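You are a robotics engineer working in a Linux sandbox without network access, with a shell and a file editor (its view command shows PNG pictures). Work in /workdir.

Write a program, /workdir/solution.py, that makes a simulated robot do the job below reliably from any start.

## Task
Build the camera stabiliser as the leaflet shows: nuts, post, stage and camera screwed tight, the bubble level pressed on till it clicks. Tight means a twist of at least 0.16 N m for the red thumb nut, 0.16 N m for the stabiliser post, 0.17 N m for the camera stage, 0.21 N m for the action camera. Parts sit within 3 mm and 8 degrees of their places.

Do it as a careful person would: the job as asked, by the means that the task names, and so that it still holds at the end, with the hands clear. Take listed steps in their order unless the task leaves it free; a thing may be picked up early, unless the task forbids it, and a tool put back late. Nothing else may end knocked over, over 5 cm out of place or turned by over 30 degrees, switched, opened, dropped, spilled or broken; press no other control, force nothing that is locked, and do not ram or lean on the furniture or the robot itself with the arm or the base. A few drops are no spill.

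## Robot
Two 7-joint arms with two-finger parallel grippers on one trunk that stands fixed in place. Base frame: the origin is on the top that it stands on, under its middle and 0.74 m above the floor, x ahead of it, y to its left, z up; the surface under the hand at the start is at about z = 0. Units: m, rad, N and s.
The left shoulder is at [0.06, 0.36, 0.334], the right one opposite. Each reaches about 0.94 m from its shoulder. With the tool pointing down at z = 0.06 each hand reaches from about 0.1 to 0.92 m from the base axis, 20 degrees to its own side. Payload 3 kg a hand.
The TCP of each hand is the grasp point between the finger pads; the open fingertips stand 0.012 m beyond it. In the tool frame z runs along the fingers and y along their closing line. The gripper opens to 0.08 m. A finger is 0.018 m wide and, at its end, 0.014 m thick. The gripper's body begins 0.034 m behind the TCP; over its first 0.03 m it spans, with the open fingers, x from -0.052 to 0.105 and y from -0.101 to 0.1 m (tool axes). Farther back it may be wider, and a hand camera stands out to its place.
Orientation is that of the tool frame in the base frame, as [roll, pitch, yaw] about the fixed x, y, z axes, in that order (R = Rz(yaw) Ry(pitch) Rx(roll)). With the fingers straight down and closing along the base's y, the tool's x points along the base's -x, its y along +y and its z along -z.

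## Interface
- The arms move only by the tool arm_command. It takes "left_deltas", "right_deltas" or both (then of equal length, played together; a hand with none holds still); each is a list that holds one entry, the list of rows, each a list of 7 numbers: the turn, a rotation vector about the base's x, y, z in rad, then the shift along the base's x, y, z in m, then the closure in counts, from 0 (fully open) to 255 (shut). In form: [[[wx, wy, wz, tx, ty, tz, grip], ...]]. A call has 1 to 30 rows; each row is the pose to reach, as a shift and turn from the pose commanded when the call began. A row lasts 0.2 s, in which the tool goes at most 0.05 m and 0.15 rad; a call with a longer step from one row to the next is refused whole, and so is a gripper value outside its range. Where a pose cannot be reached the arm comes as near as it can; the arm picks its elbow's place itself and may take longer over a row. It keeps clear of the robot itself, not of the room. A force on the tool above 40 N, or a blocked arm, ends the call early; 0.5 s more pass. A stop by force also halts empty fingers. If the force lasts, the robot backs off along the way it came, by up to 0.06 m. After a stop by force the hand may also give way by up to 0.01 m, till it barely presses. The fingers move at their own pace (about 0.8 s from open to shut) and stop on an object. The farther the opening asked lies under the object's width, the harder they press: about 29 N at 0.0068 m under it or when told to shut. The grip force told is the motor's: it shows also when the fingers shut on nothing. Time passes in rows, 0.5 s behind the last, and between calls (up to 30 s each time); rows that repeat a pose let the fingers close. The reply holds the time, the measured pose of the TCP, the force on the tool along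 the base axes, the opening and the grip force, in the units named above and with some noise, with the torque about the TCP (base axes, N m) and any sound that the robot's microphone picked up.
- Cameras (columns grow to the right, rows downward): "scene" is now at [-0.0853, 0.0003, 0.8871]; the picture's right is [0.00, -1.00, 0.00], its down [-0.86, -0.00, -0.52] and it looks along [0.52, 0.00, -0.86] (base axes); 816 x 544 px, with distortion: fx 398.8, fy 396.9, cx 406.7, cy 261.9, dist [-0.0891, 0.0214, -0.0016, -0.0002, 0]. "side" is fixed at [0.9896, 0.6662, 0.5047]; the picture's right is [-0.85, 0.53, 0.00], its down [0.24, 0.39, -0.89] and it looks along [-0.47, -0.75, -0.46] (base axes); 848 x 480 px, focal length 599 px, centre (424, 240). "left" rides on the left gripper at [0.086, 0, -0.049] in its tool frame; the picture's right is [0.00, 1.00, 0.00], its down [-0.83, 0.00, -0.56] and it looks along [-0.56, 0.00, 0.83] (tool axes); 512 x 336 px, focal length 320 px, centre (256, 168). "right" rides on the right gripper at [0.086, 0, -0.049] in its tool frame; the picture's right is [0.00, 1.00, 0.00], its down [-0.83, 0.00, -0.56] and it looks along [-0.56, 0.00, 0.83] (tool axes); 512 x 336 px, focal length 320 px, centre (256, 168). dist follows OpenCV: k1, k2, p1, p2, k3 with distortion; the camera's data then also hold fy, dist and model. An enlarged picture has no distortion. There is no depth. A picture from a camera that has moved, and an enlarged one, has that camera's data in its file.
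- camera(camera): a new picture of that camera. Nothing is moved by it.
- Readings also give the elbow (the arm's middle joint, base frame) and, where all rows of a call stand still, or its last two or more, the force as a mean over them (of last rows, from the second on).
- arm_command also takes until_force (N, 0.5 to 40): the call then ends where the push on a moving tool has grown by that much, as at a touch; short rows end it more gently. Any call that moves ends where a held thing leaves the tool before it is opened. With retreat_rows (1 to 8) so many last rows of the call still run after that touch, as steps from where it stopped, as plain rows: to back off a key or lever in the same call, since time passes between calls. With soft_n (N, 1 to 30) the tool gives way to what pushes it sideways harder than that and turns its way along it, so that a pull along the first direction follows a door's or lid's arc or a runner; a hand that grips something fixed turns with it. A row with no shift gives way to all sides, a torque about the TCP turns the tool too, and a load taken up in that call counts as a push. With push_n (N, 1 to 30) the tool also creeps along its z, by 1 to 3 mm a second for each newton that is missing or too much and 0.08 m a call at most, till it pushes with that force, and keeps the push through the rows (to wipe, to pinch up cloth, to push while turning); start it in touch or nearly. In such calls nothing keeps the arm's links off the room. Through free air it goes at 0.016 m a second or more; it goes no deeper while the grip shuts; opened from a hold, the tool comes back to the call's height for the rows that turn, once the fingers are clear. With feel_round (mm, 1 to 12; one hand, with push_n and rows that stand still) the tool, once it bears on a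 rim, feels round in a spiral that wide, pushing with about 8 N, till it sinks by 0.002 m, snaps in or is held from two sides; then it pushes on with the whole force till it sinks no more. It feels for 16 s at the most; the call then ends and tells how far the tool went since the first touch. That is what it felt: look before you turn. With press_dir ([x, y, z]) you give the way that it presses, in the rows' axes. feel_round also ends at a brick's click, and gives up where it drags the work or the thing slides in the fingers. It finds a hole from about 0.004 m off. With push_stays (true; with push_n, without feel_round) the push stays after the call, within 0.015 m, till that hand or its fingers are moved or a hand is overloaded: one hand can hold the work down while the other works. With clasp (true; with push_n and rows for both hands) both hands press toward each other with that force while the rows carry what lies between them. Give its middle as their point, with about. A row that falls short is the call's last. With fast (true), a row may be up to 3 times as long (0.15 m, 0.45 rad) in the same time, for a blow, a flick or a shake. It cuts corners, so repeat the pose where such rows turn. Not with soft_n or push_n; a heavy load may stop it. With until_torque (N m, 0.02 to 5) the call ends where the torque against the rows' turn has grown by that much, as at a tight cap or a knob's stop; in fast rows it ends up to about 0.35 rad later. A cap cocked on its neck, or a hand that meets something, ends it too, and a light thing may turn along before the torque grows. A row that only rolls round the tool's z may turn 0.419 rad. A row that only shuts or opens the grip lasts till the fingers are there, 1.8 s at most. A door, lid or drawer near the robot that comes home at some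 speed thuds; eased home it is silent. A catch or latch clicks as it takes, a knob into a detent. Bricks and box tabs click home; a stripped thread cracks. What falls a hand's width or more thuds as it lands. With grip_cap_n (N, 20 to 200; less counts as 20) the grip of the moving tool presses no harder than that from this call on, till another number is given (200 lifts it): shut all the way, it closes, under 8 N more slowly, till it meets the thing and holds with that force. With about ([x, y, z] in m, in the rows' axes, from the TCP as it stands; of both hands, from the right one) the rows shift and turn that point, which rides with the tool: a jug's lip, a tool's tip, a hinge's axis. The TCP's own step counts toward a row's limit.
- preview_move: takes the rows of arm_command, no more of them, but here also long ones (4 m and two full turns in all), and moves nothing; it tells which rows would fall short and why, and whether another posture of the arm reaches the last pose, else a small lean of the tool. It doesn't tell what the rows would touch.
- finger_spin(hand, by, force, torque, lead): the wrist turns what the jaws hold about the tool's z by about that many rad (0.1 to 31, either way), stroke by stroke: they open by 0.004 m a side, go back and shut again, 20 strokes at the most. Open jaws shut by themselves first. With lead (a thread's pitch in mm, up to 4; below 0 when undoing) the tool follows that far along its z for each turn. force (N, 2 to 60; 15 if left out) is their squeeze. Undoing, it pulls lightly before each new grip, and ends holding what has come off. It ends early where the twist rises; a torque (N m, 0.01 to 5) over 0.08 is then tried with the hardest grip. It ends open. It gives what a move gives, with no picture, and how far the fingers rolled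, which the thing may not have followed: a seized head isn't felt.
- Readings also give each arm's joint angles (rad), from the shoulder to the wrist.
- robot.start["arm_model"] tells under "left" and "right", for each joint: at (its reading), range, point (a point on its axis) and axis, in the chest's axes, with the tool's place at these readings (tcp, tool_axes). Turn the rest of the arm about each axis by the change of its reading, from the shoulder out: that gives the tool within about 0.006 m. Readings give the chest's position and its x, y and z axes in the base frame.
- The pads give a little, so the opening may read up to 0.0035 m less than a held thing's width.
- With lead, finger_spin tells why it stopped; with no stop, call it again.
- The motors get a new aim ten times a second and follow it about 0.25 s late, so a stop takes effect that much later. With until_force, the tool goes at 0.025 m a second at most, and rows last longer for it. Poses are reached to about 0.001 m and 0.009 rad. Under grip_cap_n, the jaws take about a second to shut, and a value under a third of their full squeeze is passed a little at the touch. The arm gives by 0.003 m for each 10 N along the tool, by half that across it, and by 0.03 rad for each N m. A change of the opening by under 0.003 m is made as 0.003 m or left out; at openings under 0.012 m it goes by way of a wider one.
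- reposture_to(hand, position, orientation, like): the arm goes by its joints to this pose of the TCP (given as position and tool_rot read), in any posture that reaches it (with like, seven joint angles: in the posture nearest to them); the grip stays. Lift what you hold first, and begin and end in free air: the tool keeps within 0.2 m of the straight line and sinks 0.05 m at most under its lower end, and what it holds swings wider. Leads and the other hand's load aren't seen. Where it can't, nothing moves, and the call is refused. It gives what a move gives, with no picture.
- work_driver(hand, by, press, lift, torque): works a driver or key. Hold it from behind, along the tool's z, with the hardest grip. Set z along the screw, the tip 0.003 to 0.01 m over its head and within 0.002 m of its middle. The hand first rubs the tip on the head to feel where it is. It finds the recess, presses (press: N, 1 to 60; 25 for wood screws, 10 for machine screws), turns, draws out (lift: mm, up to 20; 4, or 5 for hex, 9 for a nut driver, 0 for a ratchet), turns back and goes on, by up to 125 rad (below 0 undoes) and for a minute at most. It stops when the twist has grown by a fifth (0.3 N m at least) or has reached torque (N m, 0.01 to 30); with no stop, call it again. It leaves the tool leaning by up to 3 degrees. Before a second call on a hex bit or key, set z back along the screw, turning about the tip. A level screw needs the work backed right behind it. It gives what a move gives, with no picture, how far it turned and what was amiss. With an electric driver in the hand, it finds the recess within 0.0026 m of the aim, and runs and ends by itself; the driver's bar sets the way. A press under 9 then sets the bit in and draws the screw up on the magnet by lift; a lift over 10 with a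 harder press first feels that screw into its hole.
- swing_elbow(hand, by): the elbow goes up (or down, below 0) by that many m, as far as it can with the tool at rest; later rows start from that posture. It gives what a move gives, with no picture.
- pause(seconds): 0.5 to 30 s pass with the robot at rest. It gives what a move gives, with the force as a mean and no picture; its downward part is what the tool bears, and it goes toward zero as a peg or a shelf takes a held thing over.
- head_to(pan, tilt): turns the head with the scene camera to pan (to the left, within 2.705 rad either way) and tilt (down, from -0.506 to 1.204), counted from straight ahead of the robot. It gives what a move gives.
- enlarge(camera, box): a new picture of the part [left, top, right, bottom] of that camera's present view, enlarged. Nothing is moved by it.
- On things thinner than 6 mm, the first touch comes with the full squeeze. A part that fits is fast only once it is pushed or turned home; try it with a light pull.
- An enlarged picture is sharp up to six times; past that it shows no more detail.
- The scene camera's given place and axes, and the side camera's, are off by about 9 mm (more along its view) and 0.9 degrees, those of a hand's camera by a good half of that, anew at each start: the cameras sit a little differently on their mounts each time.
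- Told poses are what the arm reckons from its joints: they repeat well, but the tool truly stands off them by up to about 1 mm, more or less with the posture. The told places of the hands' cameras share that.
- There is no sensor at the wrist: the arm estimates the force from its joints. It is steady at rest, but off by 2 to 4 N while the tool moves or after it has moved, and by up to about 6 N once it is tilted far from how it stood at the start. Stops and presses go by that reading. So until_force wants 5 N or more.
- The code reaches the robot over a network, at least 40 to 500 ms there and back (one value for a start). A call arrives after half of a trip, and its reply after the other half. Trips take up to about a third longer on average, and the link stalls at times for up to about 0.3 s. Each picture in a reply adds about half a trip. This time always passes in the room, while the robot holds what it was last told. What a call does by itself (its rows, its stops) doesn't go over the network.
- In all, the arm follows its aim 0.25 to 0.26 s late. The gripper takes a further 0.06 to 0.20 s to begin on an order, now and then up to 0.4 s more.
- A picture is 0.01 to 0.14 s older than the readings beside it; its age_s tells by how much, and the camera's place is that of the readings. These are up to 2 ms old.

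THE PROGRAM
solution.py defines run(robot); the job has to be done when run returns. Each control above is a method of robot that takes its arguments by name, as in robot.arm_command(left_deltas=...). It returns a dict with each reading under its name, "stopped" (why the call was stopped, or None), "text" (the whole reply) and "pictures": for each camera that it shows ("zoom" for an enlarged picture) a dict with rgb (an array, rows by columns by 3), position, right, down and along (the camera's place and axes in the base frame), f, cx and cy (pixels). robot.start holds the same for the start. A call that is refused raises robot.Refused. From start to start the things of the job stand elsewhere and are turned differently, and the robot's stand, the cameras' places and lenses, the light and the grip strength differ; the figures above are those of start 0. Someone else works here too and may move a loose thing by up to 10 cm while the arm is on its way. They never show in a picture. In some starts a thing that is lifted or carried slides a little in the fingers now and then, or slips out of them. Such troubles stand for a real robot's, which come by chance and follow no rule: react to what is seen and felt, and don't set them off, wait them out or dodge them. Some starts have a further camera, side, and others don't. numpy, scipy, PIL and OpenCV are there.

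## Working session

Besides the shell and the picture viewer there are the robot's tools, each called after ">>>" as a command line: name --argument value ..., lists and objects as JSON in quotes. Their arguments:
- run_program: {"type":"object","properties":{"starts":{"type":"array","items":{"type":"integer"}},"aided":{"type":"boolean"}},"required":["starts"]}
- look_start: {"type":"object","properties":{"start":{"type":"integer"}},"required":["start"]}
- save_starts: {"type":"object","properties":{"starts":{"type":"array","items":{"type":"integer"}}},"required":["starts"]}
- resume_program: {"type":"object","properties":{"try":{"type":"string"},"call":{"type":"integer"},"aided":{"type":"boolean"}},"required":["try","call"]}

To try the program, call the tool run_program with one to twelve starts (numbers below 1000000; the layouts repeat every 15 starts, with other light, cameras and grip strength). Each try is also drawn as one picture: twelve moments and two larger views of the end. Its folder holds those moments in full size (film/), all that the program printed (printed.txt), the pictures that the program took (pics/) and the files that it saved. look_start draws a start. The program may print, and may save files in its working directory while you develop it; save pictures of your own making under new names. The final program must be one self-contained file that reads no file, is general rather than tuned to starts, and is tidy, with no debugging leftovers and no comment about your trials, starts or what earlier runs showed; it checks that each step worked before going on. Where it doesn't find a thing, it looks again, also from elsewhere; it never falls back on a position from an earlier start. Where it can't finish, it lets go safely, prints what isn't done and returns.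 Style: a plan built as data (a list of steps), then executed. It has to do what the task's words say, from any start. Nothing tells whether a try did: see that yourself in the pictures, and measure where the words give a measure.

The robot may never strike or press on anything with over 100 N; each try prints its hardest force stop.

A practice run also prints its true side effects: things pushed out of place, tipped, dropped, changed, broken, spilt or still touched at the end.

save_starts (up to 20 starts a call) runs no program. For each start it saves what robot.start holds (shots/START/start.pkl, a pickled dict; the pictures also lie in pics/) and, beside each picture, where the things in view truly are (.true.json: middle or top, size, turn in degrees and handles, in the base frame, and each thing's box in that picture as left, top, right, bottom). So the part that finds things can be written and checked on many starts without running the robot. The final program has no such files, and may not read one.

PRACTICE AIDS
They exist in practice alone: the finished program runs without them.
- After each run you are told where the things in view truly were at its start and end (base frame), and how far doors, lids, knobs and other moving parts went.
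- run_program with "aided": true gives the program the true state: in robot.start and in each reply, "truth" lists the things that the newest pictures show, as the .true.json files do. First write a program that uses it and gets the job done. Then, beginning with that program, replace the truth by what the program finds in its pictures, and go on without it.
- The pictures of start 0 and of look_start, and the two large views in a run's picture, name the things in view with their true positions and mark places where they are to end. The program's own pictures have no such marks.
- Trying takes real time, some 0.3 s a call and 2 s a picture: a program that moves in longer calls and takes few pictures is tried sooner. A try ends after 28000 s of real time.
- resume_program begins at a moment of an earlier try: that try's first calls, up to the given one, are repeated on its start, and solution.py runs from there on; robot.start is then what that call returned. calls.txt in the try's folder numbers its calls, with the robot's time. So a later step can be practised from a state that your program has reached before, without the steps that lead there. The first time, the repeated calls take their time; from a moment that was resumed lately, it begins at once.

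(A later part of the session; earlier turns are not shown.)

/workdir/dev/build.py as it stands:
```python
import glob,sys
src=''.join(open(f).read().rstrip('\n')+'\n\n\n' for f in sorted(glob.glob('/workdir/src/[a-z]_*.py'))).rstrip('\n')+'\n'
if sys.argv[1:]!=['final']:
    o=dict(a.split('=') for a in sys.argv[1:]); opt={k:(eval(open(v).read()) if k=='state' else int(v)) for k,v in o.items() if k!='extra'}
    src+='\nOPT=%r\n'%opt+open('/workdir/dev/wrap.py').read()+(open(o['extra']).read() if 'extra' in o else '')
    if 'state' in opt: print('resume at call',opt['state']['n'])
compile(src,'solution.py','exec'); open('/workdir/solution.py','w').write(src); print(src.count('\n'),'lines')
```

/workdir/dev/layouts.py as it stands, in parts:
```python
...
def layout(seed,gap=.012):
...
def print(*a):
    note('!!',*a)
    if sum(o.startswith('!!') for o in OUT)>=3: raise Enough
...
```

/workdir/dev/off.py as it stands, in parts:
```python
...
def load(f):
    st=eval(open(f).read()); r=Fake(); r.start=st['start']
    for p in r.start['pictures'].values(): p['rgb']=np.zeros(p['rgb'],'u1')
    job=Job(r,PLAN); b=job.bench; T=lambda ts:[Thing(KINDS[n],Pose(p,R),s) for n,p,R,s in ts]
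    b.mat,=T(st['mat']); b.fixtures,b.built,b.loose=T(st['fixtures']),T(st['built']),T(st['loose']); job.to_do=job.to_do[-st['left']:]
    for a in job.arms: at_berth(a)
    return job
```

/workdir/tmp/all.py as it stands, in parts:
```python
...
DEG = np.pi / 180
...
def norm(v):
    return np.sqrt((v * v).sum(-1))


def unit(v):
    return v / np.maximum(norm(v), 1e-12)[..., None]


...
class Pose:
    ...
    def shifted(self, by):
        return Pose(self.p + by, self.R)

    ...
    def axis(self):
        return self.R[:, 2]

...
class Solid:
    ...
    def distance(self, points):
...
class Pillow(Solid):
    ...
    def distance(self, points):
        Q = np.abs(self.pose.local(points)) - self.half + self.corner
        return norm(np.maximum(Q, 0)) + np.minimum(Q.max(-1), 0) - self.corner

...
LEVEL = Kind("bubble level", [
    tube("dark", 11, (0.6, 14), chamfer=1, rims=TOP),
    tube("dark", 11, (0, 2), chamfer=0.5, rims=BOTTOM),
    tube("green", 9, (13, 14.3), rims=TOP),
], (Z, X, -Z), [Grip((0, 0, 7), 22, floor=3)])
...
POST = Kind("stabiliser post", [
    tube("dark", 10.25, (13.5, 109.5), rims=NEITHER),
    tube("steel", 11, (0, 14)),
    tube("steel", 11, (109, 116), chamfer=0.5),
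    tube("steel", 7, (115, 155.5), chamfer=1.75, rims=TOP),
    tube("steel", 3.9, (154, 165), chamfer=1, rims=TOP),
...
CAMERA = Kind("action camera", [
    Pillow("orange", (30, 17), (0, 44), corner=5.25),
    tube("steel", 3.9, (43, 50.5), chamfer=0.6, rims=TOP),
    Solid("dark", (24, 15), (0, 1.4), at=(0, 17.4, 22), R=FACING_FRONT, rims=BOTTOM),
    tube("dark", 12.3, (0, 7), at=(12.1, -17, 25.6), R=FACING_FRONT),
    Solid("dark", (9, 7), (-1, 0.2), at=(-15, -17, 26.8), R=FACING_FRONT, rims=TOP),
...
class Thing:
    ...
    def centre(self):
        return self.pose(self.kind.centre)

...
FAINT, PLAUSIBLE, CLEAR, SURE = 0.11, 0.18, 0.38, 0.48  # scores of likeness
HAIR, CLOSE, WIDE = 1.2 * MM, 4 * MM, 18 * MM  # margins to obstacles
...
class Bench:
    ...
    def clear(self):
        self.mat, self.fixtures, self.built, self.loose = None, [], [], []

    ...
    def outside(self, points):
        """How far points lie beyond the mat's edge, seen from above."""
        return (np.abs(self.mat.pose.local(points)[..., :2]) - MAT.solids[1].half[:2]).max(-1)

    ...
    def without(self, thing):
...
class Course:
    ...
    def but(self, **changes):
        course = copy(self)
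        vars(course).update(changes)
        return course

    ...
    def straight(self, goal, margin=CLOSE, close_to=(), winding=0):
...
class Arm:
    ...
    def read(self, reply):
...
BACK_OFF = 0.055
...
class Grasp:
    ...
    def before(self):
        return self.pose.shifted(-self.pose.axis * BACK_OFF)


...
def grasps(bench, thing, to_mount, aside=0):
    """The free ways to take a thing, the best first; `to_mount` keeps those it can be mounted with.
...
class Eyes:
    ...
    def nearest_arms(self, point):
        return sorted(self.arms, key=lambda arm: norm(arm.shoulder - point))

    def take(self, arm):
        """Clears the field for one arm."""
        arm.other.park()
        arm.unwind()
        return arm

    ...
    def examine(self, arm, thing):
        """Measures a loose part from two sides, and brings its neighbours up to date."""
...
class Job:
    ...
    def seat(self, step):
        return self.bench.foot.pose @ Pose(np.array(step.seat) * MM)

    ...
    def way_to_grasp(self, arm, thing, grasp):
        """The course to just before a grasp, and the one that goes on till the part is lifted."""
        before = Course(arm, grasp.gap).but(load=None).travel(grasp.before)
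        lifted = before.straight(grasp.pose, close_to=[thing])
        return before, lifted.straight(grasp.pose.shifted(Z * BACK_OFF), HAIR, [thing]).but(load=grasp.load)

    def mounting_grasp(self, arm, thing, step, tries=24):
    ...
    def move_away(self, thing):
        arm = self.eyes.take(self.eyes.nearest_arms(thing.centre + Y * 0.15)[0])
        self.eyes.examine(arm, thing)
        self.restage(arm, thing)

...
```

```bash
cd /workdir; python - <<'E'
import sys; sys.path.insert(0,'/workdir/dev'); from ed import ed
ed('b_parts',
"""    ready: tuple = (Z,)       # those rests from which it can be taken and mounted
""","""    ready: tuple = (Z,)       # those rests from which it can be taken and mounted
    halfway: tuple = None     # the others on which it may be laid on its way there; by default all
""",
"""        self.ups = np.unique(np.round([spin @ up for up in (*self.ready, *self.rests) for spin in spins], 6), axis=0)
""","""        ups = [spin @ up for up in (*self.ready, *(self.halfway or self.rests)) for spin in spins]
        self.ups = np.unique(np.round(ups, 6), axis=0)
""",
"""    round=False, steady=11)""","""    round=False, halfway=(unit(Y + 0.25 * X), X, -X), steady=11)""")
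ed('f_job',
'''        """Strikes a part off the list; if it was doubtful, its place is passed over from now on."""
        self.bench.loose.remove(thing)
        if thing.score < CLEAR:
            self.dismissed.append(thing.centre)
''','''        """Strikes a part off the list. If it was doubtful, or is struck off again, its place is passed over."""
        self.bench.loose.remove(thing)
        if thing.score < CLEAR or any(norm(thing.centre - place) < 0.015 for place in self.struck_off):
            self.dismissed.append(thing.centre)
        self.struck_off.append(thing.centre)
''',
"        self.dismissed = []\n","        self.struck_off, self.dismissed = [], []\n",
"""            self.eyes.dismissed, self.bench.loose = [], []
""","""            self.eyes.struck_off, self.eyes.dismissed, self.bench.loose = [], [], []
""",
"""               for step in (0.01, 0.003)):
""","""               for step in (0.01 if self.bench.outside(seen.centre) < 0 else 0.003, 0.003)):
""",
'''    def choose(self, kind):
''','''    def clear_round(self, place, reach, wanted):
        """Moves away the nearest loose part that rises over a place, other than the wanted one."""
        near = [t for t in self.bench.loose
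                if t is not wanted and t.kind is not POST and t.top > place[2] and t.distance(place) < reach]
        if near:
            self.move_away(min(near, key=lambda t: t.distance(place)))

    def choose(self, kind):
''',
"""        for _ in range(5):
            for arm in self.eyes.nearest_arms(thing.centre + Y * step.side * 0.15):
""","""        for moves in range(5):
            if moves:
                self.clear_round(self.seat(step)(Z * 0.04), 0.07, thing)
            for arm in self.eyes.nearest_arms(thing.centre + Y * step.side * 0.15):
""",
"""        neighbours = [t for t in self.bench.loose if t is not thing and t.kind is not POST
                      and t.distance(thing.centre) < thing.kind.radius + 0.05]
        if neighbours:
            self.move_away(min(neighbours, key=lambda t: t.distance(thing.centre)))
""","""        self.clear_round(np.r_[thing.centre[:2], 0], thing.kind.radius + 0.05, thing)
""")
E
grep -n "dismiss" dev/*.py | head; (python dev/layouts.py "[34,46,56,25,35,41,62,26]" > tmp/la.txt &  python dev/layouts.py "[64,76,80,98,93,113,50,99]" > tmp/lb.txt; wait); cut -c1-900 tmp/la.txt tmp/lb.txt
```

```text
34 ok 3 | left 0 cpu 35
46 ok 7 | left 0 cpu 73
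56 LIMIT [-0.   0.5  1.1  2.4 -0.7  0.7 -3.7] [0.29 0.08 0.13] l:hand@579,313/t90 lean0 m18 [handle yaw -165 tool [ 0.3 -1.  -0. ]] l:came@588,155/t90 lean30 m18 -> 579,300/t90 l:came@579,300/t90 lean42 m18 -> 579,300/t0 | left 0 cpu 30
25 ok 3 | left 0 cpu 37
35 ok 4 | left 0 cpu 34
41 ok 2 | left 0 cpu 33
62 ok 5 | left 0 cpu 63
26 ok 4 | left 0 cpu 58
64 ok 7 | left 0 cpu 52
76 ok 4 | left 0 cpu 38
80 ok 3 | left 0 cpu 50
98 -> 476,-76/t0 -> 380,-56/t0 l:hand@556,320/t90 lean0 m18 [handle yaw -165 tool [ 0.3 -1.  -0. ]] LIMIT [ 0.7 -0.2 -0.3  2.9 -0.1  0.4 -3.6] [0.36 0.22 0.14] l:came@346,237/t84 lean12 m18 -> 579,300/t90 l:came@579,300/t90 lean42 m18 -> 579,300/t0 -> 561,332/t0 | left 0 cpu 64
93 ok 4 | left 0 cpu 35
113 ok 7 | left 0 cpu 46
50 -> 521,-166/t0 l:hand@548,170/t0 lean50 m18 -> 576,287/t90 -> 381,-57/t0 l:hand@576,287/t90 lean0 m18 LIMIT [-0.5  0.4  0.6  2.4 -0.5  0.5 -3.8] [0.55 0.28 0.08] [handle yaw 165 tool [-0.3 -1.   0. ]] l:came@611,400/t90 lean19 m18 -> 579,300/t0 | left 0 cpu 72
99 ok 7 | left 0 cpu 88
```

```bash
cd /workdir; cat > tmp/l4.py <<'E'
exec(open('/workdir/tmp/l3.py').read().split("print_(J.arms")[0])
for seed,kind in ((105,LEVEL),(11,CAMERA)):
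    b=layout(seed); t=[t for t in b.loose if t.kind is kind][0]; b.loose=[t]
    for a in J.arms:
        J.eyes.take(a)
        try: J.eyes.examine(a,t)
        except Failed as e: print_(a.side,e); continue
        print_(a.side,a.pose.p.round(2),round(a.pose.yaw/DEG),a.q.round(1)); 
        for g in grasps(b,t,False)[:8]:
            LOG.clear(); r=J.way_to_grasp(a,t,g)[1]; print_(a.side,bool(r),g.pose.axis.round(1),round(g.pose.yaw/DEG),LOG[-3:])
E
python tmp/l4.py | cut -c1-330; python - <<'E'
import json,glob,numpy as np
for s in range(15):
    fs=glob.glob('/workdir/shots/%d/pics/*scene*.true.json'%s)
    if not fs: continue
    T=json.load(open(fs[0]))
    print(s,[(t['name'].split()[-1],t['centre'][:2]) for t in T if t['centre'][0]<.36 and t['name'].split()[-1] in('level','camera','handle','stage','collar','ring','nut')])
E
```

```text
right [0.33 0.2  0.08] -60 [ 0.5  0.7  0.6  1.9 -0.6  0.7 -0.6]
right False [-0.3 -0.1 -0.9] 11 ['line', 'links']
left [0.35 0.21 0.12] 30 [ 0.4 -0.2  0.   2.9  0.   0.4 -2.2]
left False [-0.3 -0.1 -0.9] 11 ['links']
right [0.33 0.17 0.13] -90 [ 0.3  0.6  0.8  2.  -0.6  0.8 -0.1]
right False [ 0.2  0.2 -0.9] -39 ['line']
right False [ 0.1  0.4 -0.9] -35 ['line']
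right False [ 0.1  0.4 -0.9] 145 ['line']
right False [-0.1  0.4 -0.9] -32 ['line']
right False [-0.1  0.4 -0.9] 148 ['line']
right False [-0.2  0.5 -0.8] 152 ['line']
right False [-0.5  0.6 -0.6] 162 ['line']
right False [-0.4  0.6 -0.7] 156 ['line']
left [0.33 0.17 0.13] -90 [ 0.1 -0.2  0.6  2.9  0.3  0.4  2. ]
left False [ 0.2  0.2 -0.9] -39 [('reach', [0.1, -0.2, 0.6, 2.9, 0.3, 0.4, 2.0], [0.33, 0.17, 0.13]), 'line']
left False [ 0.1  0.4 -0.9] -35 [('reach', [0.1, -0.2, 0.6, 2.9, 0.3, 0.4, 2.0], [0.33, 0.17, 0.13]), 'line']
left False [ 0.1  0.4 -0.9] 145 ['line']
left False [-0.1  0.4 -0.9] -32 [('reach', [0.1, -0.2, 0.6, 2.9, 0.3, 0.4, 2.0], [0.33, 0.17, 0.13]), 'line']
left False [-0.1  0.4 -0.9] 148 ['line']
left False [-0.2  0.5 -0.8] 152 ['line']
left False [-0.5  0.6 -0.6] 162 ['line']
left False [-0.4  0.6 -0.7] 156 ['line']Traceback (most recent call last):
  File "<stdin>", line 6, in <module>
TypeError: string indices must be integers, not 'str'
```

```bash
cd /workdir; python - <<'E'
import sys; sys.path.insert(0,'/workdir/dev'); from ed import ed
ed('f_job',
"""        lifted = before.straight(grasp.pose, close_to=[thing])
        return before, lifted.straight(grasp.pose.shifted(Z * BACK_OFF), HAIR, [thing]).but(load=grasp.load)
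""","""        there = before.straight(grasp.pose, close_to=[thing])
        with self.bench.without(thing):
            return before, there.straight(grasp.pose.shifted(Z * BACK_OFF), HAIR, [thing]).but(load=grasp.load)
""")
E
python tmp/l4.py | cut -c1-200; python - <<'E'
import json,glob,numpy as np
for s in range(15):
    fs=glob.glob('/workdir/shots/%d/pics/*scene*.true.json'%s)
    if not fs: continue
    T=json.load(open(fs[0])); T=T['things'] if isinstance(T,dict) else T
    print(s,[(t['name'].split()[-1],t['centre'][:2]) for t in T if t['centre'][0]<.36 and t['name'].split()[-1] in('level','camera','handle','stage','collar','ring','nut')])
E
python dev/build.py pics=0
```

```text
right [0.33 0.2  0.08] -60 [ 0.5  0.7  0.6  1.9 -0.6  0.7 -0.6]
right False [-0.3 -0.1 -0.9] 11 ['line', 'links']
left [0.35 0.21 0.12] 30 [ 0.4 -0.2  0.   2.9  0.   0.4 -2.2]
left False [-0.3 -0.1 -0.9] 11 ['links']
right [0.33 0.17 0.13] -90 [ 0.3  0.6  0.8  2.  -0.6  0.8 -0.1]
right True [ 0.2  0.2 -0.9] -39 []
right True [ 0.1  0.4 -0.9] -35 []
right True [ 0.1  0.4 -0.9] 145 []
right True [-0.1  0.4 -0.9] -32 []
right True [-0.1  0.4 -0.9] 148 []
right True [-0.2  0.5 -0.8] 152 []
right True [-0.5  0.6 -0.6] 162 []
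right True [-0.4  0.6 -0.7] 156 []
left [0.33 0.17 0.13] -90 [ 0.1 -0.2  0.6  2.9  0.3  0.4  2. ]
left True [ 0.2  0.2 -0.9] -39 [('reach', [0.1, -0.2, 0.6, 2.9, 0.3, 0.4, 2.0], [0.33, 0.17, 0.13])]
left True [ 0.1  0.4 -0.9] -35 [('reach', [0.1, -0.2, 0.6, 2.9, 0.3, 0.4, 2.0], [0.33, 0.17, 0.13])]
left True [ 0.1  0.4 -0.9] 145 []
left True [-0.1  0.4 -0.9] -32 [('reach', [0.1, -0.2, 0.6, 2.9, 0.3, 0.4, 2.0], [0.33, 0.17, 0.13])]
left True [-0.1  0.4 -0.9] 148 []
left True [-0.2  0.5 -0.8] 152 []
left True [-0.5  0.6 -0.6] 162 []
left True [-0.4  0.6 -0.7] 156 []
0 [('nut', [0.331, -0.241])]
1 [('camera', [0.347, 0.131])]
2 [('handle', [0.293, 0.26])]
3 [('handle', [0.286, 0.246]), ('nut', [0.351, -0.32])]
4 [('handle', [0.307, 0.241]), ('collar', [0.335, 0.046]), ('nut', [0.336, -0.356])]
5 [('handle', [0.296, 0.151]), ('camera', [0.336, 0.288])]
6 [('ring', [0.352, -0.064]), ('camera', [0.325, 0.174])]
7 [('handle', [0.292, 0.288])]
8 []
9 [('stage', [0.354, 0.246])]
10 []
11 []
12 [('handle', [0.307, 0.121]), ('nut', [0.326, -0.185])]
13 [('handle', [0.351, 0.217]), ('stage', [0.358, 0.014])]
14 []
2332 lines
```

>>> run_program --starts '[106,107,108,109,110,111,112,113,114,115,116,119]' --aided true

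```text
start 106: the program ran to its end; ended at 1444 s after 803 calls; force stops 0; side effects: none; picture: runs/031_start106/film.png
truly, at the start (base frame, m): large counterweight middle [0.63, -0.295, 0.017], turned 69.0 degrees; large counterweight middle [0.332, -0.467, 0.011], turned 168.0 degrees; small counterweight middle [0.376, -0.366, 0.017], turned -1.0 degrees; large counterweight middle [0.582, -0.505, 0.005], turned 66.0 degrees; large counterweight middle [0.585, -0.395, 0.017], turned 144.0 degrees; small counterweight middle [0.298, -0.373, 0.005], turned 19.0 degrees; bearing ring middle [0.648, 0.237, 0.016], turned 28.0 degrees; gimbal handle middle [0.48, 0.174, 0.026], turned -58.0 degrees; top collar middle [0.618, 0.138, 0.018], turned -149.0 degrees; red thumb nut middle [0.613, -0.186, 0.019], turned -155.0 degrees; red thumb nut middle [0.486, -0.459, 0.012], turned -59.0 degrees; stabiliser post middle [0.41, 0.1, 0.095], turned 90.0 degrees; camera stage middle [0.498, 0.107, 0.026], turned 151.0 degrees; action camera middle [0.347, 0.132, 0.032], turned -121.0 degrees; bubble level middle [0.607, -0.068, 0.019], turned -95.0 degrees; stabiliser foot middle [0.495, -0.1, 0.039], turned 90.0 degrees
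truly, at the end (base frame, m): large counterweight middle [0.498, -0.029, 0.029], turned 153.0 degrees; large counterweight middle [0.489, -0.172, 0.039], turned 104.0 degrees; small counterweight middle [0.498, -0.029, 0.048], turned 18.0 degrees; large counterweight middle [0.497, -0.029, 0.039], turned 135.0 degrees; large counterweight middle [0.489, -0.172, 0.029], turned -138.0 degrees; small counterweight middle [0.49, -0.172, 0.048], turned 119.0 degrees; bearing ring middle [0.494, -0.1, 0.144], turned -55.0 degrees; gimbal handle middle [0.519, -0.102, 0.126], turned 87.0 degrees; top collar middle [0.494, -0.1, 0.173], turned 116.0 degrees; red thumb nut middle [0.498, -0.029, 0.06], turned 160.0 degrees; red thumb nut middle [0.49, -0.172, 0.06], turned 64.0 degrees; stabiliser post middle [0.494, -0.1, 0.107], turned -149.0 degrees; camera stage middle [0.494, -0.1, 0.193], turned 175.0 degrees; action camera middle [0.497, -0.101, 0.227], turned 88.0 degrees; bubble level middle [0.494, -0.1, 0.253], turned -26.0 degrees; tour t-shirt middle [0.286, -0.586, 0.035], its own corners (two of the hem, then the upper outer ends) [[0.262, -0.526, 0.001], [0.309, -0.577, 0.001], [0.276, -0.692, 0.001], [0.247, -0.61, 0.001]], the middle of its top edge [0.265, -0.602, 0.077], 17% lying open
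put on a large counterweight: the large counterweight slipped out of the fingers
put on a large counterweight: the large counterweight has moved
put on a small counterweight: the small counterweight slipped out of the fingers
put on a small counterweight: the small counterweight is not on its pin
left 0 t 1444.3 wall 3058

start 107: the program ran to its end; ended at 1321 s after 753 calls; force stops 0; side effects: none; picture: runs/031_start107/film.png
truly, at the start (base frame, m): large counterweight middle [0.59, -0.055, 0.017], turned -90.0 degrees; large counterweight middle [0.472, -0.225, 0.017], turned 42.0 degrees; small counterweight middle [0.304, -0.273, 0.005], turned 148.0 degrees; large counterweight middle [0.402, -0.356, 0.015], turned -125.0 degrees; large counterweight middle [0.567, -0.416, 0.005], turned -33.0 degrees; small counterweight middle [0.611, -0.164, 0.017], turned -88.0 degrees; bearing ring middle [0.521, 0.341, 0.016], turned -9.0 degrees; gimbal handle middle [0.293, 0.26, 0.014], turned 146.0 degrees; top collar middle [0.62, 0.031, 0.018], turned 68.0 degrees; red thumb nut middle [0.632, -0.372, 0.007], turned -25.0 degrees; red thumb nut middle [0.452, -0.132, 0.019], turned -91.0 degrees; stabiliser post middle [0.41, 0.2, 0.095], turned 90.0 degrees; camera stage middle [0.382, 0.078, 0.026], turned 119.0 degrees; action camera middle [0.56, 0.176, 0.032], turned -178.0 degrees; bubble level middle [0.402, 0.012, 0.019], turned 0.0 degrees; stabiliser foot middle [0.495, 0.0, 0.039], turned 90.0 degrees
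truly, at the end (base frame, m): large counterweight middle [0.499, 0.072, 0.029], turned -153.0 degrees; large counterweight middle [0.49, -0.072, 0.029], turned -49.0 degrees; small counterweight middle [0.49, -0.072, 0.048], turned -142.0 degrees; large counterweight middle [0.499, 0.072, 0.039], turned -99.0 degrees; large counterweight middle [0.49, -0.072, 0.039], turned 37.0 degrees; small counterweight middle [0.499, 0.072, 0.048], turned -168.0 degrees; bearing ring middle [0.495, 0.0, 0.144], turned -44.0 degrees; gimbal handle middle [0.52, -0.003, 0.126], turned 83.0 degrees; top collar middle [0.495, 0.0, 0.173], turned 132.0 degrees; red thumb nut middle [0.491, -0.072, 0.06], turned 113.0 degrees; red thumb nut middle [0.499, 0.072, 0.06], turned -118.0 degrees; stabiliser post middle [0.495, 0.0, 0.107], turned 25.0 degrees; camera stage middle [0.495, 0.0, 0.193], turned -147.0 degrees; action camera middle [0.498, 0.0, 0.227], turned 90.0 degrees; bubble level middle [0.495, 0.0, 0.253], turned 46.0 degrees; tour t-shirt middle [0.287, -0.486, 0.035], its own corners (two of the hem, then the upper outer ends) [[0.262, -0.426, 0.001], [0.309, -0.477, 0.001], [0.276, -0.592, 0.001], [0.247, -0.51, 0.001]], the middle of its top edge [0.265, -0.502, 0.077], 17% lying open
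put on the handle: the fingers met something on their way to the gimbal handle
left 0 t 1321.0 wall 2990

start 108: the program ran to its end; ended at 1381 s after 736 calls; force stops 0; side effects: none; picture: runs/031_start108/film.png
truly, at the start (base frame, m): large counterweight middle [0.641, -0.276, 0.017], turned 5.0 degrees; large counterweight middle [0.315, -0.053, 0.005], turned 48.0 degrees; small counterweight middle [0.526, -0.389, 0.005], turned -36.0 degrees; large counterweight middle [0.42, -0.099, 0.017], turned -99.0 degrees; large counterweight middle [0.45, -0.397, 0.005], turned -14.0 degrees; small counterweight middle [0.36, -0.126, 0.017], turned -91.0 degrees; bearing ring middle [0.64, 0.161, 0.016], turned 86.0 degrees; gimbal handle middle [0.286, 0.246, 0.014], turned -170.0 degrees; top collar middle [0.435, 0.311, 0.018], turned 153.0 degrees; red thumb nut middle [0.351, -0.32, 0.019], turned -131.0 degrees; red thumb nut middle [0.635, -0.13, 0.019], turned -20.0 degrees; stabiliser post middle [0.41, 0.2, 0.095], turned 90.0 degrees; camera stage middle [0.39, 0.111, 0.026], turned 117.0 degrees; action camera middle [0.511, 0.246, 0.032], turned 102.0 degrees; bubble level middle [0.57, 0.021, 0.019], turned -154.0 degrees; stabiliser foot middle [0.495, 0.0, 0.039], turned 90.0 degrees
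truly, at the end (base frame, m): large counterweight middle [0.497, 0.07, 0.039], turned -72.0 degrees; large counterweight middle [0.495, -0.074, 0.029], turned 156.0 degrees; small counterweight middle [0.494, -0.074, 0.048], turned 39.0 degrees; large counterweight middle [0.497, 0.07, 0.029], turned -145.0 degrees; large counterweight middle [0.494, -0.074, 0.039], turned 25.0 degrees; small counterweight middle [0.497, 0.07, 0.048], turned 179.0 degrees; bearing ring middle [0.495, -0.002, 0.143], turned 2.0 degrees; gimbal handle middle [0.521, -0.003, 0.127], turned 89.0 degrees; top collar middle [0.496, -0.002, 0.173], turned -120.0 degrees; red thumb nut middle [0.494, -0.074, 0.06], turned 0.0 degrees; red thumb nut middle [0.497, 0.07, 0.06], turned 139.0 degrees; stabiliser post middle [0.496, -0.002, 0.107], turned -112.0 degrees; camera stage middle [0.496, -0.002, 0.193], turned -133.0 degrees; action camera middle [0.499, -0.002, 0.227], turned 91.0 degrees; bubble level middle [0.496, -0.002, 0.253], turned 175.0 degrees; tour t-shirt middle [0.286, -0.486, 0.035], its own corners (two of the hem, then the upper outer ends) [[0.262, -0.426, 0.001], [0.309, -0.477, 0.001], [0.275, -0.592, 0.001], [0.247, -0.511, 0.001]], the middle of its top edge [0.264, -0.502, 0.077], 17% lying open
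left 0 t 1380.9 wall 2945

start 109: the program ran to its end; ended at 1599 s after 874 calls; force stops 0; side effects: none; picture: runs/031_start109/film.png
truly, at the start (base frame, m): large counterweight middle [0.464, -0.23, 0.017], turned -125.0 degrees; large counterweight middle [0.291, -0.277, 0.005], turned -38.0 degrees; small counterweight middle [0.575, -0.354, 0.014], turned -171.0 degrees; large counterweight middle [0.338, -0.108, 0.014], turned 137.0 degrees; large counterweight middle [0.645, -0.184, 0.017], turned 28.0 degrees; small counterweight middle [0.47, -0.314, 0.017], turned 48.0 degrees; bearing ring middle [0.378, 0.324, 0.016], turned -86.0 degrees; gimbal handle middle [0.307, 0.241, 0.015], turned 24.0 degrees; top collar middle [0.335, 0.046, 0.012], turned 131.0 degrees; red thumb nut middle [0.336, -0.356, 0.01], turned -21.0 degrees; red thumb nut middle [0.645, -0.364, 0.007], turned 118.0 degrees; stabiliser post middle [0.41, 0.2, 0.095], turned 90.0 degrees; camera stage middle [0.409, 0.098, 0.026], turned -137.0 degrees; action camera middle [0.532, 0.161, 0.032], turned 36.0 degrees; bubble level middle [0.636, 0.015, 0.019], turned 111.0 degrees; stabiliser foot middle [0.495, 0.0, 0.039], turned 90.0 degrees
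truly, at the end (base frame, m): large counterweight middle [0.49, -0.073, 0.029], turned -38.0 degrees; large counterweight middle [0.489, -0.073, 0.039], turned -37.0 degrees; small counterweight middle [0.489, -0.073, 0.048], turned -157.0 degrees; large counterweight middle [0.497, 0.071, 0.029], turned 164.0 degrees; large counterweight middle [0.497, 0.071, 0.039], turned 94.0 degrees; small counterweight middle [0.497, 0.071, 0.048], turned 75.0 degrees; bearing ring middle [0.493, -0.001, 0.143], turned 179.0 degrees; gimbal handle middle [0.519, -0.002, 0.127], turned 87.0 degrees; top collar middle [0.494, -0.001, 0.173], turned 38.0 degrees; red thumb nut middle [0.497, 0.071, 0.06], turned 116.0 degrees; red thumb nut middle [0.49, -0.073, 0.06], turned -124.0 degrees; stabiliser post middle [0.494, -0.001, 0.107], turned 87.0 degrees; camera stage middle [0.494, -0.001, 0.193], turned -47.0 degrees; action camera middle [0.497, -0.001, 0.227], turned 88.0 degrees; bubble level middle [0.494, -0.001, 0.253], turned -176.0 degrees; tour t-shirt middle [0.283, -0.486, 0.033], its own corners (two of the hem, then the upper outer ends) [[0.262, -0.426, 0.001], [0.309, -0.477, 0.001], [0.275, -0.593, 0.002], [0.247, -0.511, 0.001]], the middle of its top edge [0.256, -0.501, 0.073], 17% lying open
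put on a large counterweight: the large counterweight has moved
put on a large counterweight: the two views of the large counterweight do not agree
put on a large counterweight: the large counterweight is not where it was seen
put on a large counterweight: the large counterweight is not where it was seen
put on a large counterweight: the large counterweight is not where it was seen
put on a large counterweight: the two views of the large counterweight do not agree
put on a large counterweight: the large counterweight is not where it was seen
put on the bearing ring: the bearing ring slipped out of the fingers
left 0 t 1599.1 wall 3560

start 110: the program ran to its end; ended at 1464 s after 839 calls; force stops 0; side effects: none; picture: runs/031_start110/film.png
truly, at the start (base frame, m): large counterweight middle [0.574, -0.135, 0.017], turned 63.0 degrees; large counterweight middle [0.378, -0.227, 0.017], turned -5.0 degrees; small counterweight middle [0.419, -0.105, 0.017], turned 56.0 degrees; large counterweight middle [0.624, -0.225, 0.017], turned -132.0 degrees; large counterweight middle [0.349, -0.072, 0.017], turned 141.0 degrees; small counterweight middle [0.391, -0.167, 0.017], turned 96.0 degrees; bearing ring middle [0.545, 0.301, 0.016], turned -135.0 degrees; gimbal handle middle [0.296, 0.151, 0.014], turned 161.0 degrees; top collar middle [0.576, 0.033, 0.018], turned 37.0 degrees; red thumb nut middle [0.567, -0.3, 0.019], turned 173.0 degrees; red thumb nut middle [0.519, -0.37, 0.007], turned -117.0 degrees; stabiliser post middle [0.41, 0.2, 0.095], turned 90.0 degrees; camera stage middle [0.466, 0.201, 0.026], turned 66.0 degrees; action camera middle [0.336, 0.288, 0.029], turned 6.0 degrees; bubble level middle [0.625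, 0.365, 0.011], turned -6.0 degrees; stabiliser foot middle [0.495, 0.0, 0.039], turned 90.0 degrees
truly, at the end (base frame, m): large counterweight middle [0.501, 0.073, 0.029], turned -30.0 degrees; large counterweight middle [0.501, 0.072, 0.039], turned -50.0 degrees; small counterweight middle [0.501, 0.073, 0.048], turned 12.0 degrees; large counterweight middle [0.494, -0.071, 0.039], turned 149.0 degrees; large counterweight middle [0.494, -0.072, 0.029], turned 49.0 degrees; small counterweight middle [0.494, -0.071, 0.048], turned 4.0 degrees; bearing ring middle [0.497, 0.001, 0.143], turned 153.0 degrees; gimbal handle middle [0.523, -0.002, 0.127], turned 84.0 degrees; top collar middle [0.498, 0.001, 0.173], turned -75.0 degrees; red thumb nut middle [0.501, 0.073, 0.06], turned -173.0 degrees; red thumb nut middle [0.494, -0.071, 0.06], turned 18.0 degrees; stabiliser post middle [0.497, 0.001, 0.107], turned 91.0 degrees; camera stage middle [0.497, 0.001, 0.193], turned 121.0 degrees; action camera middle [0.501, 0.001, 0.227], turned 88.0 degrees; bubble level middle [0.497, 0.001, 0.253], turned 103.0 degrees; tour t-shirt middle [0.286, -0.486, 0.035], its own corners (two of the hem, then the upper outer ends) [[0.262, -0.426, 0.001], [0.309, -0.477, 0.001], [0.275, -0.592, 0.001], [0.247, -0.511, 0.001]], the middle of its top edge [0.264, -0.502, 0.077], 17% lying open
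screw on a thumb nut: the red thumb nut slipped out of the fingers
screw on the stage: the camera stage slipped out of the fingers
screw on the camera: the fingers did not close well on the action camera
left 0 t 1463.9 wall 3135

start 111: the program ran to its end; ended at 1339 s after 746 calls; force stops 0; side effects: none; picture: runs/031_start111/film.png
truly, at the start (base frame, m): large counterweight middle [0.637, -0.244, 0.017], turned 132.0 degrees; large counterweight middle [0.456, -0.245, 0.017], turned 112.0 degrees; small counterweight middle [0.62, -0.162, 0.017], turned -105.0 degrees; large counterweight middle [0.39, -0.517, 0.005], turned -178.0 degrees; large counterweight middle [0.361, -0.23, 0.017], turned -129.0 degrees; small counterweight middle [0.598, -0.5, 0.005], turned -10.0 degrees; bearing ring middle [0.352, -0.064, 0.016], turned 173.0 degrees; gimbal handle middle [0.549, 0.085, 0.026], turned -3.0 degrees; top collar middle [0.628, -0.063, 0.018], turned -65.0 degrees; red thumb nut middle [0.555, -0.194, 0.019], turned 68.0 degrees; red thumb nut middle [0.463, -0.325, 0.019], turned -152.0 degrees; stabiliser post middle [0.41, 0.1, 0.095], turned 90.0 degrees; camera stage middle [0.483, 0.057, 0.026], turned 125.0 degrees; action camera middle [0.325, 0.174, 0.025], turned 0.0 degrees; bubble level middle [0.654, -0.012, 0.019], turned 23.0 degrees; stabiliser foot middle [0.495, -0.1, 0.039], turned 90.0 degrees
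truly, at the end (base frame, m): large counterweight middle [0.501, -0.028, 0.039], turned 40.0 degrees; large counterweight middle [0.502, -0.027, 0.029], turned 48.0 degrees; small counterweight middle [0.501, -0.027, 0.048], turned 161.0 degrees; large counterweight middle [0.489, -0.17, 0.039], turned -109.0 degrees; large counterweight middle [0.489, -0.171, 0.029], turned 111.0 degrees; small counterweight middle [0.489, -0.17, 0.048], turned 59.0 degrees; bearing ring middle [0.495, -0.098, 0.143], turned -106.0 degrees; gimbal handle middle [0.52, -0.1, 0.127], turned 85.0 degrees; top collar middle [0.495, -0.099, 0.173], turned 7.0 degrees; red thumb nut middle [0.501, -0.027, 0.06], turned 121.0 degrees; red thumb nut middle [0.489, -0.171, 0.06], turned -65.0 degrees; stabiliser post middle [0.495, -0.099, 0.107], turned 165.0 degrees; camera stage middle [0.495, -0.099, 0.193], turned -129.0 degrees; action camera middle [0.499, -0.099, 0.227], turned 87.0 degrees; bubble level middle [0.495, -0.099, 0.253], turned 46.0 degrees; tour t-shirt middle [0.286, -0.586, 0.033], its own corners (two of the hem, then the upper outer ends) [[0.262, -0.526, 0.001], [0.309, -0.577, 0.001], [0.276, -0.692, 0.002], [0.247, -0.61, 0.001]], the middle of its top edge [0.263, -0.601, 0.076], 17% lying open
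screw on a thumb nut: the red thumb nut has moved
screw on the camera: found no free way
left 0 t 1338.7 wall 3271

start 112: the program ran to its end; ended at 1412 s after 744 calls; force stops 0; side effects: none; picture: runs/031_start112/film.png
truly, at the start (base frame, m): large counterweight middle [0.569, -0.291, 0.005], turned 128.0 degrees; large counterweight middle [0.423, -0.179, 0.017], turned -175.0 degrees; small counterweight middle [0.612, 0.078, 0.017], turned -75.0 degrees; large counterweight middle [0.576, -0.143, 0.017], turned -29.0 degrees; large counterweight middle [0.347, -0.264, 0.012], turned 1.0 degrees; small counterweight middle [0.33, 0.033, 0.011], turned 152.0 degrees; bearing ring middle [0.619, 0.194, 0.016], turned 107.0 degrees; gimbal handle middle [0.292, 0.288, 0.014], turned -157.0 degrees; top collar middle [0.658, 0.399, 0.018], turned -30.0 degrees; red thumb nut middle [0.423, -0.04, 0.019], turned -132.0 degrees; red thumb nut middle [0.462, -0.263, 0.013], turned -178.0 degrees; stabiliser post middle [0.41, 0.3, 0.095], turned 90.0 degrees; camera stage middle [0.459, 0.377, 0.026], turned -66.0 degrees; action camera middle [0.559, 0.285, 0.032], turned 139.0 degrees; bubble level middle [0.637, 0.446, 0.019], turned -179.0 degrees; stabiliser foot middle [0.495, 0.1, 0.039], turned 90.0 degrees
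truly, at the end (base frame, m): large counterweight middle [0.492, 0.027, 0.039], turned -160.0 degrees; large counterweight middle [0.492, 0.027, 0.029], turned 89.0 degrees; small counterweight middle [0.495, 0.17, 0.048], turned -152.0 degrees; large counterweight middle [0.496, 0.171, 0.029], turned -95.0 degrees; large counterweight middle [0.495, 0.171, 0.039], turned -17.0 degrees; small counterweight middle [0.492, 0.027, 0.048], turned -177.0 degrees; bearing ring middle [0.494, 0.099, 0.144], turned 118.0 degrees; gimbal handle middle [0.519, 0.098, 0.126], turned 89.0 degrees; top collar middle [0.494, 0.099, 0.173], turned -125.0 degrees; red thumb nut middle [0.495, 0.171, 0.06], turned -54.0 degrees; red thumb nut middle [0.492, 0.027, 0.06], turned 76.0 degrees; stabiliser post middle [0.494, 0.099, 0.107], turned 48.0 degrees; camera stage middle [0.494, 0.099, 0.193], turned 178.0 degrees; action camera middle [0.497, 0.099, 0.227], turned 90.0 degrees; bubble level middle [0.494, 0.099, 0.253], turned 150.0 degrees; orange patch lead middle [0.339, 0.65, 0.003]
put on a large counterweight: the large counterweight slipped out of the fingers
put on a large counterweight: the large counterweight has moved
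put on a large counterweight: the large counterweight slipped out of the fingers
left 0 t 1411.7 wall 2964

start 113: the program ran to its end; ended at 1770 s after 892 calls; force stops 0; side effects: none; picture: runs/031_start113/film.png
truly, at the start (base frame, m): large counterweight middle [0.369, -0.409, 0.017], turned 173.0 degrees; large counterweight middle [0.325, -0.301, 0.011], turned 178.0 degrees; small counterweight middle [0.553, -0.433, 0.017], turned 110.0 degrees; large counterweight middle [0.471, -0.42, 0.017], turned 93.0 degrees; large counterweight middle [0.564, -0.29, 0.017], turned -155.0 degrees; small counterweight middle [0.6, -0.149, 0.017], turned 160.0 degrees; bearing ring middle [0.617, -0.079, 0.016], turned 113.0 degrees; gimbal handle middle [0.56, 0.074, 0.026], turned 146.0 degrees; top collar middle [0.663, 0.145, 0.018], turned 164.0 degrees; red thumb nut middle [0.498, -0.494, 0.007], turned -161.0 degrees; red thumb nut middle [0.368, -0.227, 0.019], turned -48.0 degrees; stabiliser post middle [0.41, 0.1, 0.095], turned 90.0 degrees; camera stage middle [0.478, 0.082, 0.026], turned -179.0 degrees; action camera middle [0.364, 0.015, 0.032], turned -44.0 degrees; bubble level middle [0.687, 0.04, 0.011], turned 113.0 degrees; tour t-shirt middle [0.286, -0.586, 0.035], its own corners (two of the hem, then the upper outer ends) [[0.262, -0.526, 0.001], [0.309, -0.577, 0.001], [0.275, -0.692, 0.001], [0.247, -0.611, 0.001]], the middle of its top edge [0.264, -0.602, 0.077], 17% lying open
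truly, at the end (base frame, m): large counterweight middle [0.49, -0.172, 0.039], turned -108.0 degrees; large counterweight middle [0.491, -0.172, 0.029], turned 100.0 degrees; small counterweight middle [0.491, -0.172, 0.048], turned 180.0 degrees; large counterweight middle [0.505, -0.03, 0.039], turned 9.0 degrees; large counterweight middle [0.505, -0.029, 0.029], turned 126.0 degrees; small counterweight middle [0.504, -0.029, 0.048], turned -117.0 degrees; bearing ring middle [0.498, -0.1, 0.144], turned 26.0 degrees; gimbal handle middle [0.523, -0.103, 0.126], turned 84.0 degrees; top collar middle [0.498, -0.101, 0.173], turned -138.0 degrees; red thumb nut middle [0.491, -0.172, 0.06], turned -36.0 degrees; red thumb nut middle [0.505, -0.029, 0.06], turned -110.0 degrees; stabiliser post middle [0.498, -0.101, 0.107], turned 69.0 degrees; camera stage middle [0.498, -0.101, 0.193], turned -69.0 degrees; action camera middle [0.501, -0.101, 0.227], turned 82.0 degrees; bubble level middle [0.498, -0.101, 0.253], turned 105.0 degrees; stabiliser foot middle [0.498, -0.101, 0.039], turned 84.0 degrees
put on a large counterweight: the large counterweight slipped out of the fingers
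put on a large counterweight: the large counterweight has moved
screw on a thumb nut: the red thumb nut slipped out of the fingers
press on the bubble level: the bubble level slipped out of the fingers
LIMIT
left 2 t 1769.8 wall 3603

start 114: the program ran to its end; ended at 1344 s after 752 calls; force stops 0; side effects: none; picture: runs/031_start114/film.png
truly, at the start (base frame, m): large counterweight middle [0.392, -0.129, 0.017], turned -108.0 degrees; large counterweight middle [0.399, 0.078, 0.017], turned -99.0 degrees; small counterweight middle [0.508, -0.092, 0.017], turned 88.0 degrees; large counterweight middle [0.321, 0.059, 0.005], turned -37.0 degrees; large counterweight middle [0.319, -0.203, 0.005], turned 64.0 degrees; small counterweight middle [0.413, -0.259, 0.012], turned -157.0 degrees; bearing ring middle [0.643, 0.204, 0.016], turned 59.0 degrees; gimbal handle middle [0.512, 0.443, 0.02], turned -86.0 degrees; top collar middle [0.557, 0.084, 0.018], turned 34.0 degrees; red thumb nut middle [0.458, -0.179, 0.019], turned -138.0 degrees; red thumb nut middle [0.376, -0.037, 0.019], turned 156.0 degrees; stabiliser post middle [0.41, 0.3, 0.095], turned 90.0 degrees; camera stage middle [0.354, 0.246, 0.026], turned -104.0 degrees; action camera middle [0.506, 0.253, 0.032], turned -143.0 degrees; bubble level middle [0.66, 0.413, 0.019], turned -141.0 degrees; stabiliser foot middle [0.495, 0.1, 0.039], turned 90.0 degrees
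truly, at the end (base frame, m): large counterweight middle [0.498, 0.17, 0.039], turned 171.0 degrees; large counterweight middle [0.498, 0.17, 0.029], turned -104.0 degrees; small counterweight middle [0.498, 0.17, 0.048], turned 25.0 degrees; large counterweight middle [0.489, 0.027, 0.029], turned -129.0 degrees; large counterweight middle [0.488, 0.027, 0.039], turned 92.0 degrees; small counterweight middle [0.489, 0.027, 0.048], turned -136.0 degrees; bearing ring middle [0.493, 0.098, 0.144], turned -25.0 degrees; gimbal handle middle [0.518, 0.096, 0.127], turned 85.0 degrees; top collar middle [0.494, 0.098, 0.173], turned 101.0 degrees; red thumb nut middle [0.489, 0.027, 0.06], turned -175.0 degrees; red thumb nut middle [0.498, 0.17, 0.06], turned 140.0 degrees; stabiliser post middle [0.493, 0.098, 0.107], turned 105.0 degrees; camera stage middle [0.493, 0.098, 0.193], turned 34.0 degrees; action camera middle [0.497, 0.098, 0.227], turned 90.0 degrees; bubble level middle [0.493, 0.098, 0.253], turned -130.0 degrees; orange patch lead middle [0.34, 0.65, 0.003]
left 0 t 1343.8 wall 3083

start 115: the program ran to its end; ended at 1282 s after 734 calls; force stops 0; side effects: none; picture: runs/031_start115/film.png
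truly, at the start (base frame, m): large counterweight middle [0.392, -0.093, 0.017], turned 114.0 degrees; large counterweight middle [0.374, -0.181, 0.017], turned 74.0 degrees; small counterweight middle [0.565, -0.338, 0.017], turned 143.0 degrees; large counterweight middle [0.404, -0.25, 0.017], turned 14.0 degrees; large counterweight middle [0.608, -0.132, 0.017], turned -1.0 degrees; small counterweight middle [0.65, -0.049, 0.017], turned -141.0 degrees; bearing ring middle [0.459, 0.349, 0.016], turned 58.0 degrees; gimbal handle middle [0.568, 0.166, 0.026], turned -97.0 degrees; top collar middle [0.671, 0.098, 0.013], turned 57.0 degrees; red thumb nut middle [0.463, -0.392, 0.007], turned 39.0 degrees; red thumb nut middle [0.566, -0.27, 0.019], turned 37.0 degrees; stabiliser post middle [0.41, 0.2, 0.095], turned 90.0 degrees; camera stage middle [0.389, 0.094, 0.026], turned 94.0 degrees; action camera middle [0.601, 0.302, 0.032], turned -51.0 degrees; bubble level middle [0.631, 0.054, 0.019], turned 126.0 degrees; stabiliser foot middle [0.495, 0.0, 0.039], turned 90.0 degrees
truly, at the end (base frame, m): large counterweight middle [0.504, 0.071, 0.029], turned 101.0 degrees; large counterweight middle [0.504, 0.071, 0.039], turned -27.0 degrees; small counterweight middle [0.481, -0.071, 0.048], turned -150.0 degrees; large counterweight middle [0.481, -0.071, 0.039], turned -56.0 degrees; large counterweight middle [0.481, -0.071, 0.029], turned -84.0 degrees; small counterweight middle [0.504, 0.072, 0.048], turned 135.0 degrees; bearing ring middle [0.492, 0.0, 0.143], turned -29.0 degrees; gimbal handle middle [0.517, -0.005, 0.127], turned 79.0 degrees; top collar middle [0.493, 0.0, 0.173], turned 69.0 degrees; red thumb nut middle [0.481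, -0.071, 0.06], turned 177.0 degrees; red thumb nut middle [0.504, 0.071, 0.06], turned -16.0 degrees; stabiliser post middle [0.492, 0.0, 0.107], turned -155.0 degrees; camera stage middle [0.492, 0.0, 0.193], turned -154.0 degrees; action camera middle [0.496, 0.0, 0.227], turned 83.0 degrees; bubble level middle [0.492, 0.0, 0.253], turned 58.0 degrees; tour t-shirt middle [0.286, -0.486, 0.035], its own corners (two of the hem, then the upper outer ends) [[0.262, -0.426, 0.001], [0.309, -0.477, 0.001], [0.276, -0.592, 0.001], [0.247, -0.51, 0.001]], the middle of its top edge [0.265, -0.502, 0.077], 17% lying open
put on a large counterweight: the fingers did not close well on the large counterweight
put on the handle: the fingers met something on their way to the gimbal handle
left 0 t 1282.2 wall 2788

start 116: the program ran to its end; ended at 1536 s after 791 calls; force stops 0; side effects: none; picture: runs/031_start116/film.png
truly, at the start (base frame, m): large counterweight middle [0.391, -0.092, 0.017], turned -54.0 degrees; large counterweight middle [0.359, -0.225, 0.017], turned -98.0 degrees; small counterweight middle [0.629, -0.192, 0.017], turned 173.0 degrees; large counterweight middle [0.513, -0.28, 0.017], turned -95.0 degrees; large counterweight middle [0.591, -0.058, 0.017], turned -98.0 degrees; small counterweight middle [0.372, -0.289, 0.017], turned 58.0 degrees; bearing ring middle [0.664, 0.218, 0.016], turned -164.0 degrees; gimbal handle middle [0.364, 0.108, 0.026], turned 92.0 degrees; top collar middle [0.561, 0.01, 0.018], turned -27.0 degrees; red thumb nut middle [0.627, -0.115, 0.019], turned 55.0 degrees; red thumb nut middle [0.643, -0.377, 0.007], turned -152.0 degrees; stabiliser post middle [0.41, 0.2, 0.095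], turned 90.0 degrees; camera stage middle [0.534, 0.161, 0.026], turned -171.0 degrees; action camera middle [0.551, 0.261, 0.032], turned 157.0 degrees; bubble level middle [0.64, 0.174, 0.019], turned -105.0 degrees; stabiliser foot middle [0.495, 0.0, 0.039], turned 90.0 degrees
truly, at the end (base frame, m): large counterweight middle [0.495, -0.072, 0.029], turned -116.0 degrees; large counterweight middle [0.498, 0.071, 0.039], turned 173.0 degrees; small counterweight middle [0.497, 0.071, 0.048], turned -103.0 degrees; large counterweight middle [0.495, -0.072, 0.039], turned -55.0 degrees; large counterweight middle [0.498, 0.071, 0.029], turned 170.0 degrees; small counterweight middle [0.494, -0.073, 0.048], turned -37.0 degrees; bearing ring middle [0.496, -0.001, 0.143], turned -83.0 degrees; gimbal handle middle [0.521, -0.002, 0.127], turned 89.0 degrees; top collar middle [0.496, -0.001, 0.173], turned -119.0 degrees; red thumb nut middle [0.498, 0.071, 0.06], turned 0.0 degrees; red thumb nut middle [0.495, -0.073, 0.06], turned -8.0 degrees; stabiliser post middle [0.496, -0.001, 0.107], turned -140.0 degrees; camera stage middle [0.496, -0.001, 0.193], turned -15.0 degrees; action camera middle [0.5, -0.001, 0.227], turned 91.0 degrees; bubble level middle [0.496, -0.001, 0.253], turned -76.0 degrees; tour t-shirt middle [0.286, -0.486, 0.035], its own corners (two of the hem, then the upper outer ends) [[0.262, -0.426, 0.001], [0.309, -0.477, 0.001], [0.276, -0.592, 0.001], [0.247, -0.51, 0.001]], the middle of its top edge [0.265, -0.502, 0.077], 17% lying open
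put on a large counterweight: the large counterweight slipped out of the fingers
put on a large counterweight: the fingers did not close well on the large counterweight
put on a large counterweight: the large counterweight slipped out of the fingers
put on a large counterweight: the fingers met something on their way to the large counterweight
put on a large counterweight: the large counterweight is not on its pin
left 0 t 1535.7 wall 3392

start 119: the program ran to its end; ended at 1346 s after 758 calls; force stops 0; side effects: none; picture: runs/031_start119/film.png
truly, at the start (base frame, m): large counterweight middle [0.278, -0.369, 0.005], turned -67.0 degrees; large counterweight middle [0.416, -0.383, 0.017], turned -41.0 degrees; small counterweight middle [0.625, -0.323, 0.017], turned 87.0 degrees; large counterweight middle [0.374, -0.205, 0.017], turned -16.0 degrees; large counterweight middle [0.563, -0.314, 0.017], turned -178.0 degrees; small counterweight middle [0.643, -0.143, 0.017], turned 179.0 degrees; bearing ring middle [0.674, 0.064, 0.011], turned 155.0 degrees; gimbal handle middle [0.408, 0.047, 0.026], turned 29.0 degrees; top collar middle [0.456, 0.22, 0.018], turned -134.0 degrees; red thumb nut middle [0.564, -0.427, 0.019], turned -50.0 degrees; red thumb nut middle [0.569, -0.169, 0.019], turned 161.0 degrees; stabiliser post middle [0.41, 0.1, 0.095], turned 90.0 degrees; camera stage middle [0.509, 0.139, 0.026], turned 134.0 degrees; action camera middle [0.61, 0.086, 0.032], turned 111.0 degrees; bubble level middle [0.556, -0.118, 0.019], turned 142.0 degrees; stabiliser foot middle [0.495, -0.1, 0.039], turned 90.0 degrees
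truly, at the end (base frame, m): large counterweight middle [0.484, -0.171, 0.039], turned -81.0 degrees; large counterweight middle [0.507, -0.029, 0.039], turned -110.0 degrees; small counterweight middle [0.484, -0.171, 0.048], turned -8.0 degrees; large counterweight middle [0.507, -0.03, 0.029], turned -58.0 degrees; large counterweight middle [0.484, -0.172, 0.029], turned 98.0 degrees; small counterweight middle [0.507, -0.03, 0.048], turned 81.0 degrees; bearing ring middle [0.495, -0.1, 0.144], turned 85.0 degrees; gimbal handle middle [0.52, -0.105, 0.126], turned 81.0 degrees; top collar middle [0.496, -0.1, 0.173], turned -143.0 degrees; red thumb nut middle [0.484, -0.171, 0.06], turned 18.0 degrees; red thumb nut middle [0.507, -0.029, 0.06], turned 76.0 degrees; stabiliser post middle [0.495, -0.1, 0.107], turned -157.0 degrees; camera stage middle [0.495, -0.1, 0.193], turned 138.0 degrees; action camera middle [0.499, -0.101, 0.227], turned 84.0 degrees; bubble level middle [0.495, -0.1, 0.253], turned -150.0 degrees; tour t-shirt middle [0.286, -0.586, 0.035], its own corners (two of the hem, then the upper outer ends) [[0.262, -0.526, 0.001], [0.309, -0.577, 0.001], [0.275, -0.692, 0.001], [0.247, -0.611, 0.001]], the middle of its top edge [0.264, -0.602, 0.077], 17% lying open
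put on a large counterweight: the large counterweight has moved
left 0 t 1346.2 wall 3017
```

```bash
cd /workdir; cp -r src tmp/src_031; grep -n "FAILED" runs/031_start109/log.txt | cut -c1-150; grep -n "LIMIT\|wall" dev/wrap.py | cut -c1-220; for r in 107 110 111 115 116 113; do echo == $r; grep "FAILED" runs/031_start$r/log.txt | awk '{print $1}' | uniq | tr '\n' ' '; done
```

```text
218:  127  229.8     FAILED the large counterweight has moved
219:  127  229.8    FAILED the large counterweight has moved
220:  127  229.8   FAILED the large counterweight has moved
252:  137  252.0    FAILED the two views of the large counterweight do not agree
253:  137  252.0   FAILED the two views of the large counterweight do not agree
284:  145  270.6    FAILED the large counterweight is not where it was seen
285:  145  270.6   FAILED the large counterweight is not where it was seen
316:  153  292.6    FAILED the large counterweight is not where it was seen
317:  153  292.6   FAILED the large counterweight is not where it was seen
348:  161  314.7    FAILED the large counterweight is not where it was seen
349:  161  314.7   FAILED the large counterweight is not where it was seen
381:  171  340.3    FAILED the two views of the large counterweight do not agree
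382:  171  340.3   FAILED the two views of the large counterweight do not agree
413:  179  358.8    FAILED the large counterweight is not where it was seen
414:  179  358.8   FAILED the large counterweight is not where it was seen
987:  558 1035.3    FAILED the bearing ring slipped out of the fingers
988:  558 1035.3   FAILED the bearing ring slipped out of the fingers
21:            if _time.time()-_S.t0>OPT.get('wall',3600) or _S.n>OPT.get('calls',1800): L('LIMIT'); print('LIMIT'); raise Stop
100:        L('=== STEP',k,step.name,'wall %.0f'%(_time.time()-_S.t0))
123:    L('END left',len(job.to_do)); print('left',len(job.to_do),'t',_S.t,'wall %.0f'%(_time.time()-_S.t0))
== 107
482 == 110
171 687 == 111
255 == 115
52 441 == 116
90 124 156 == 113
78 109 220 
```

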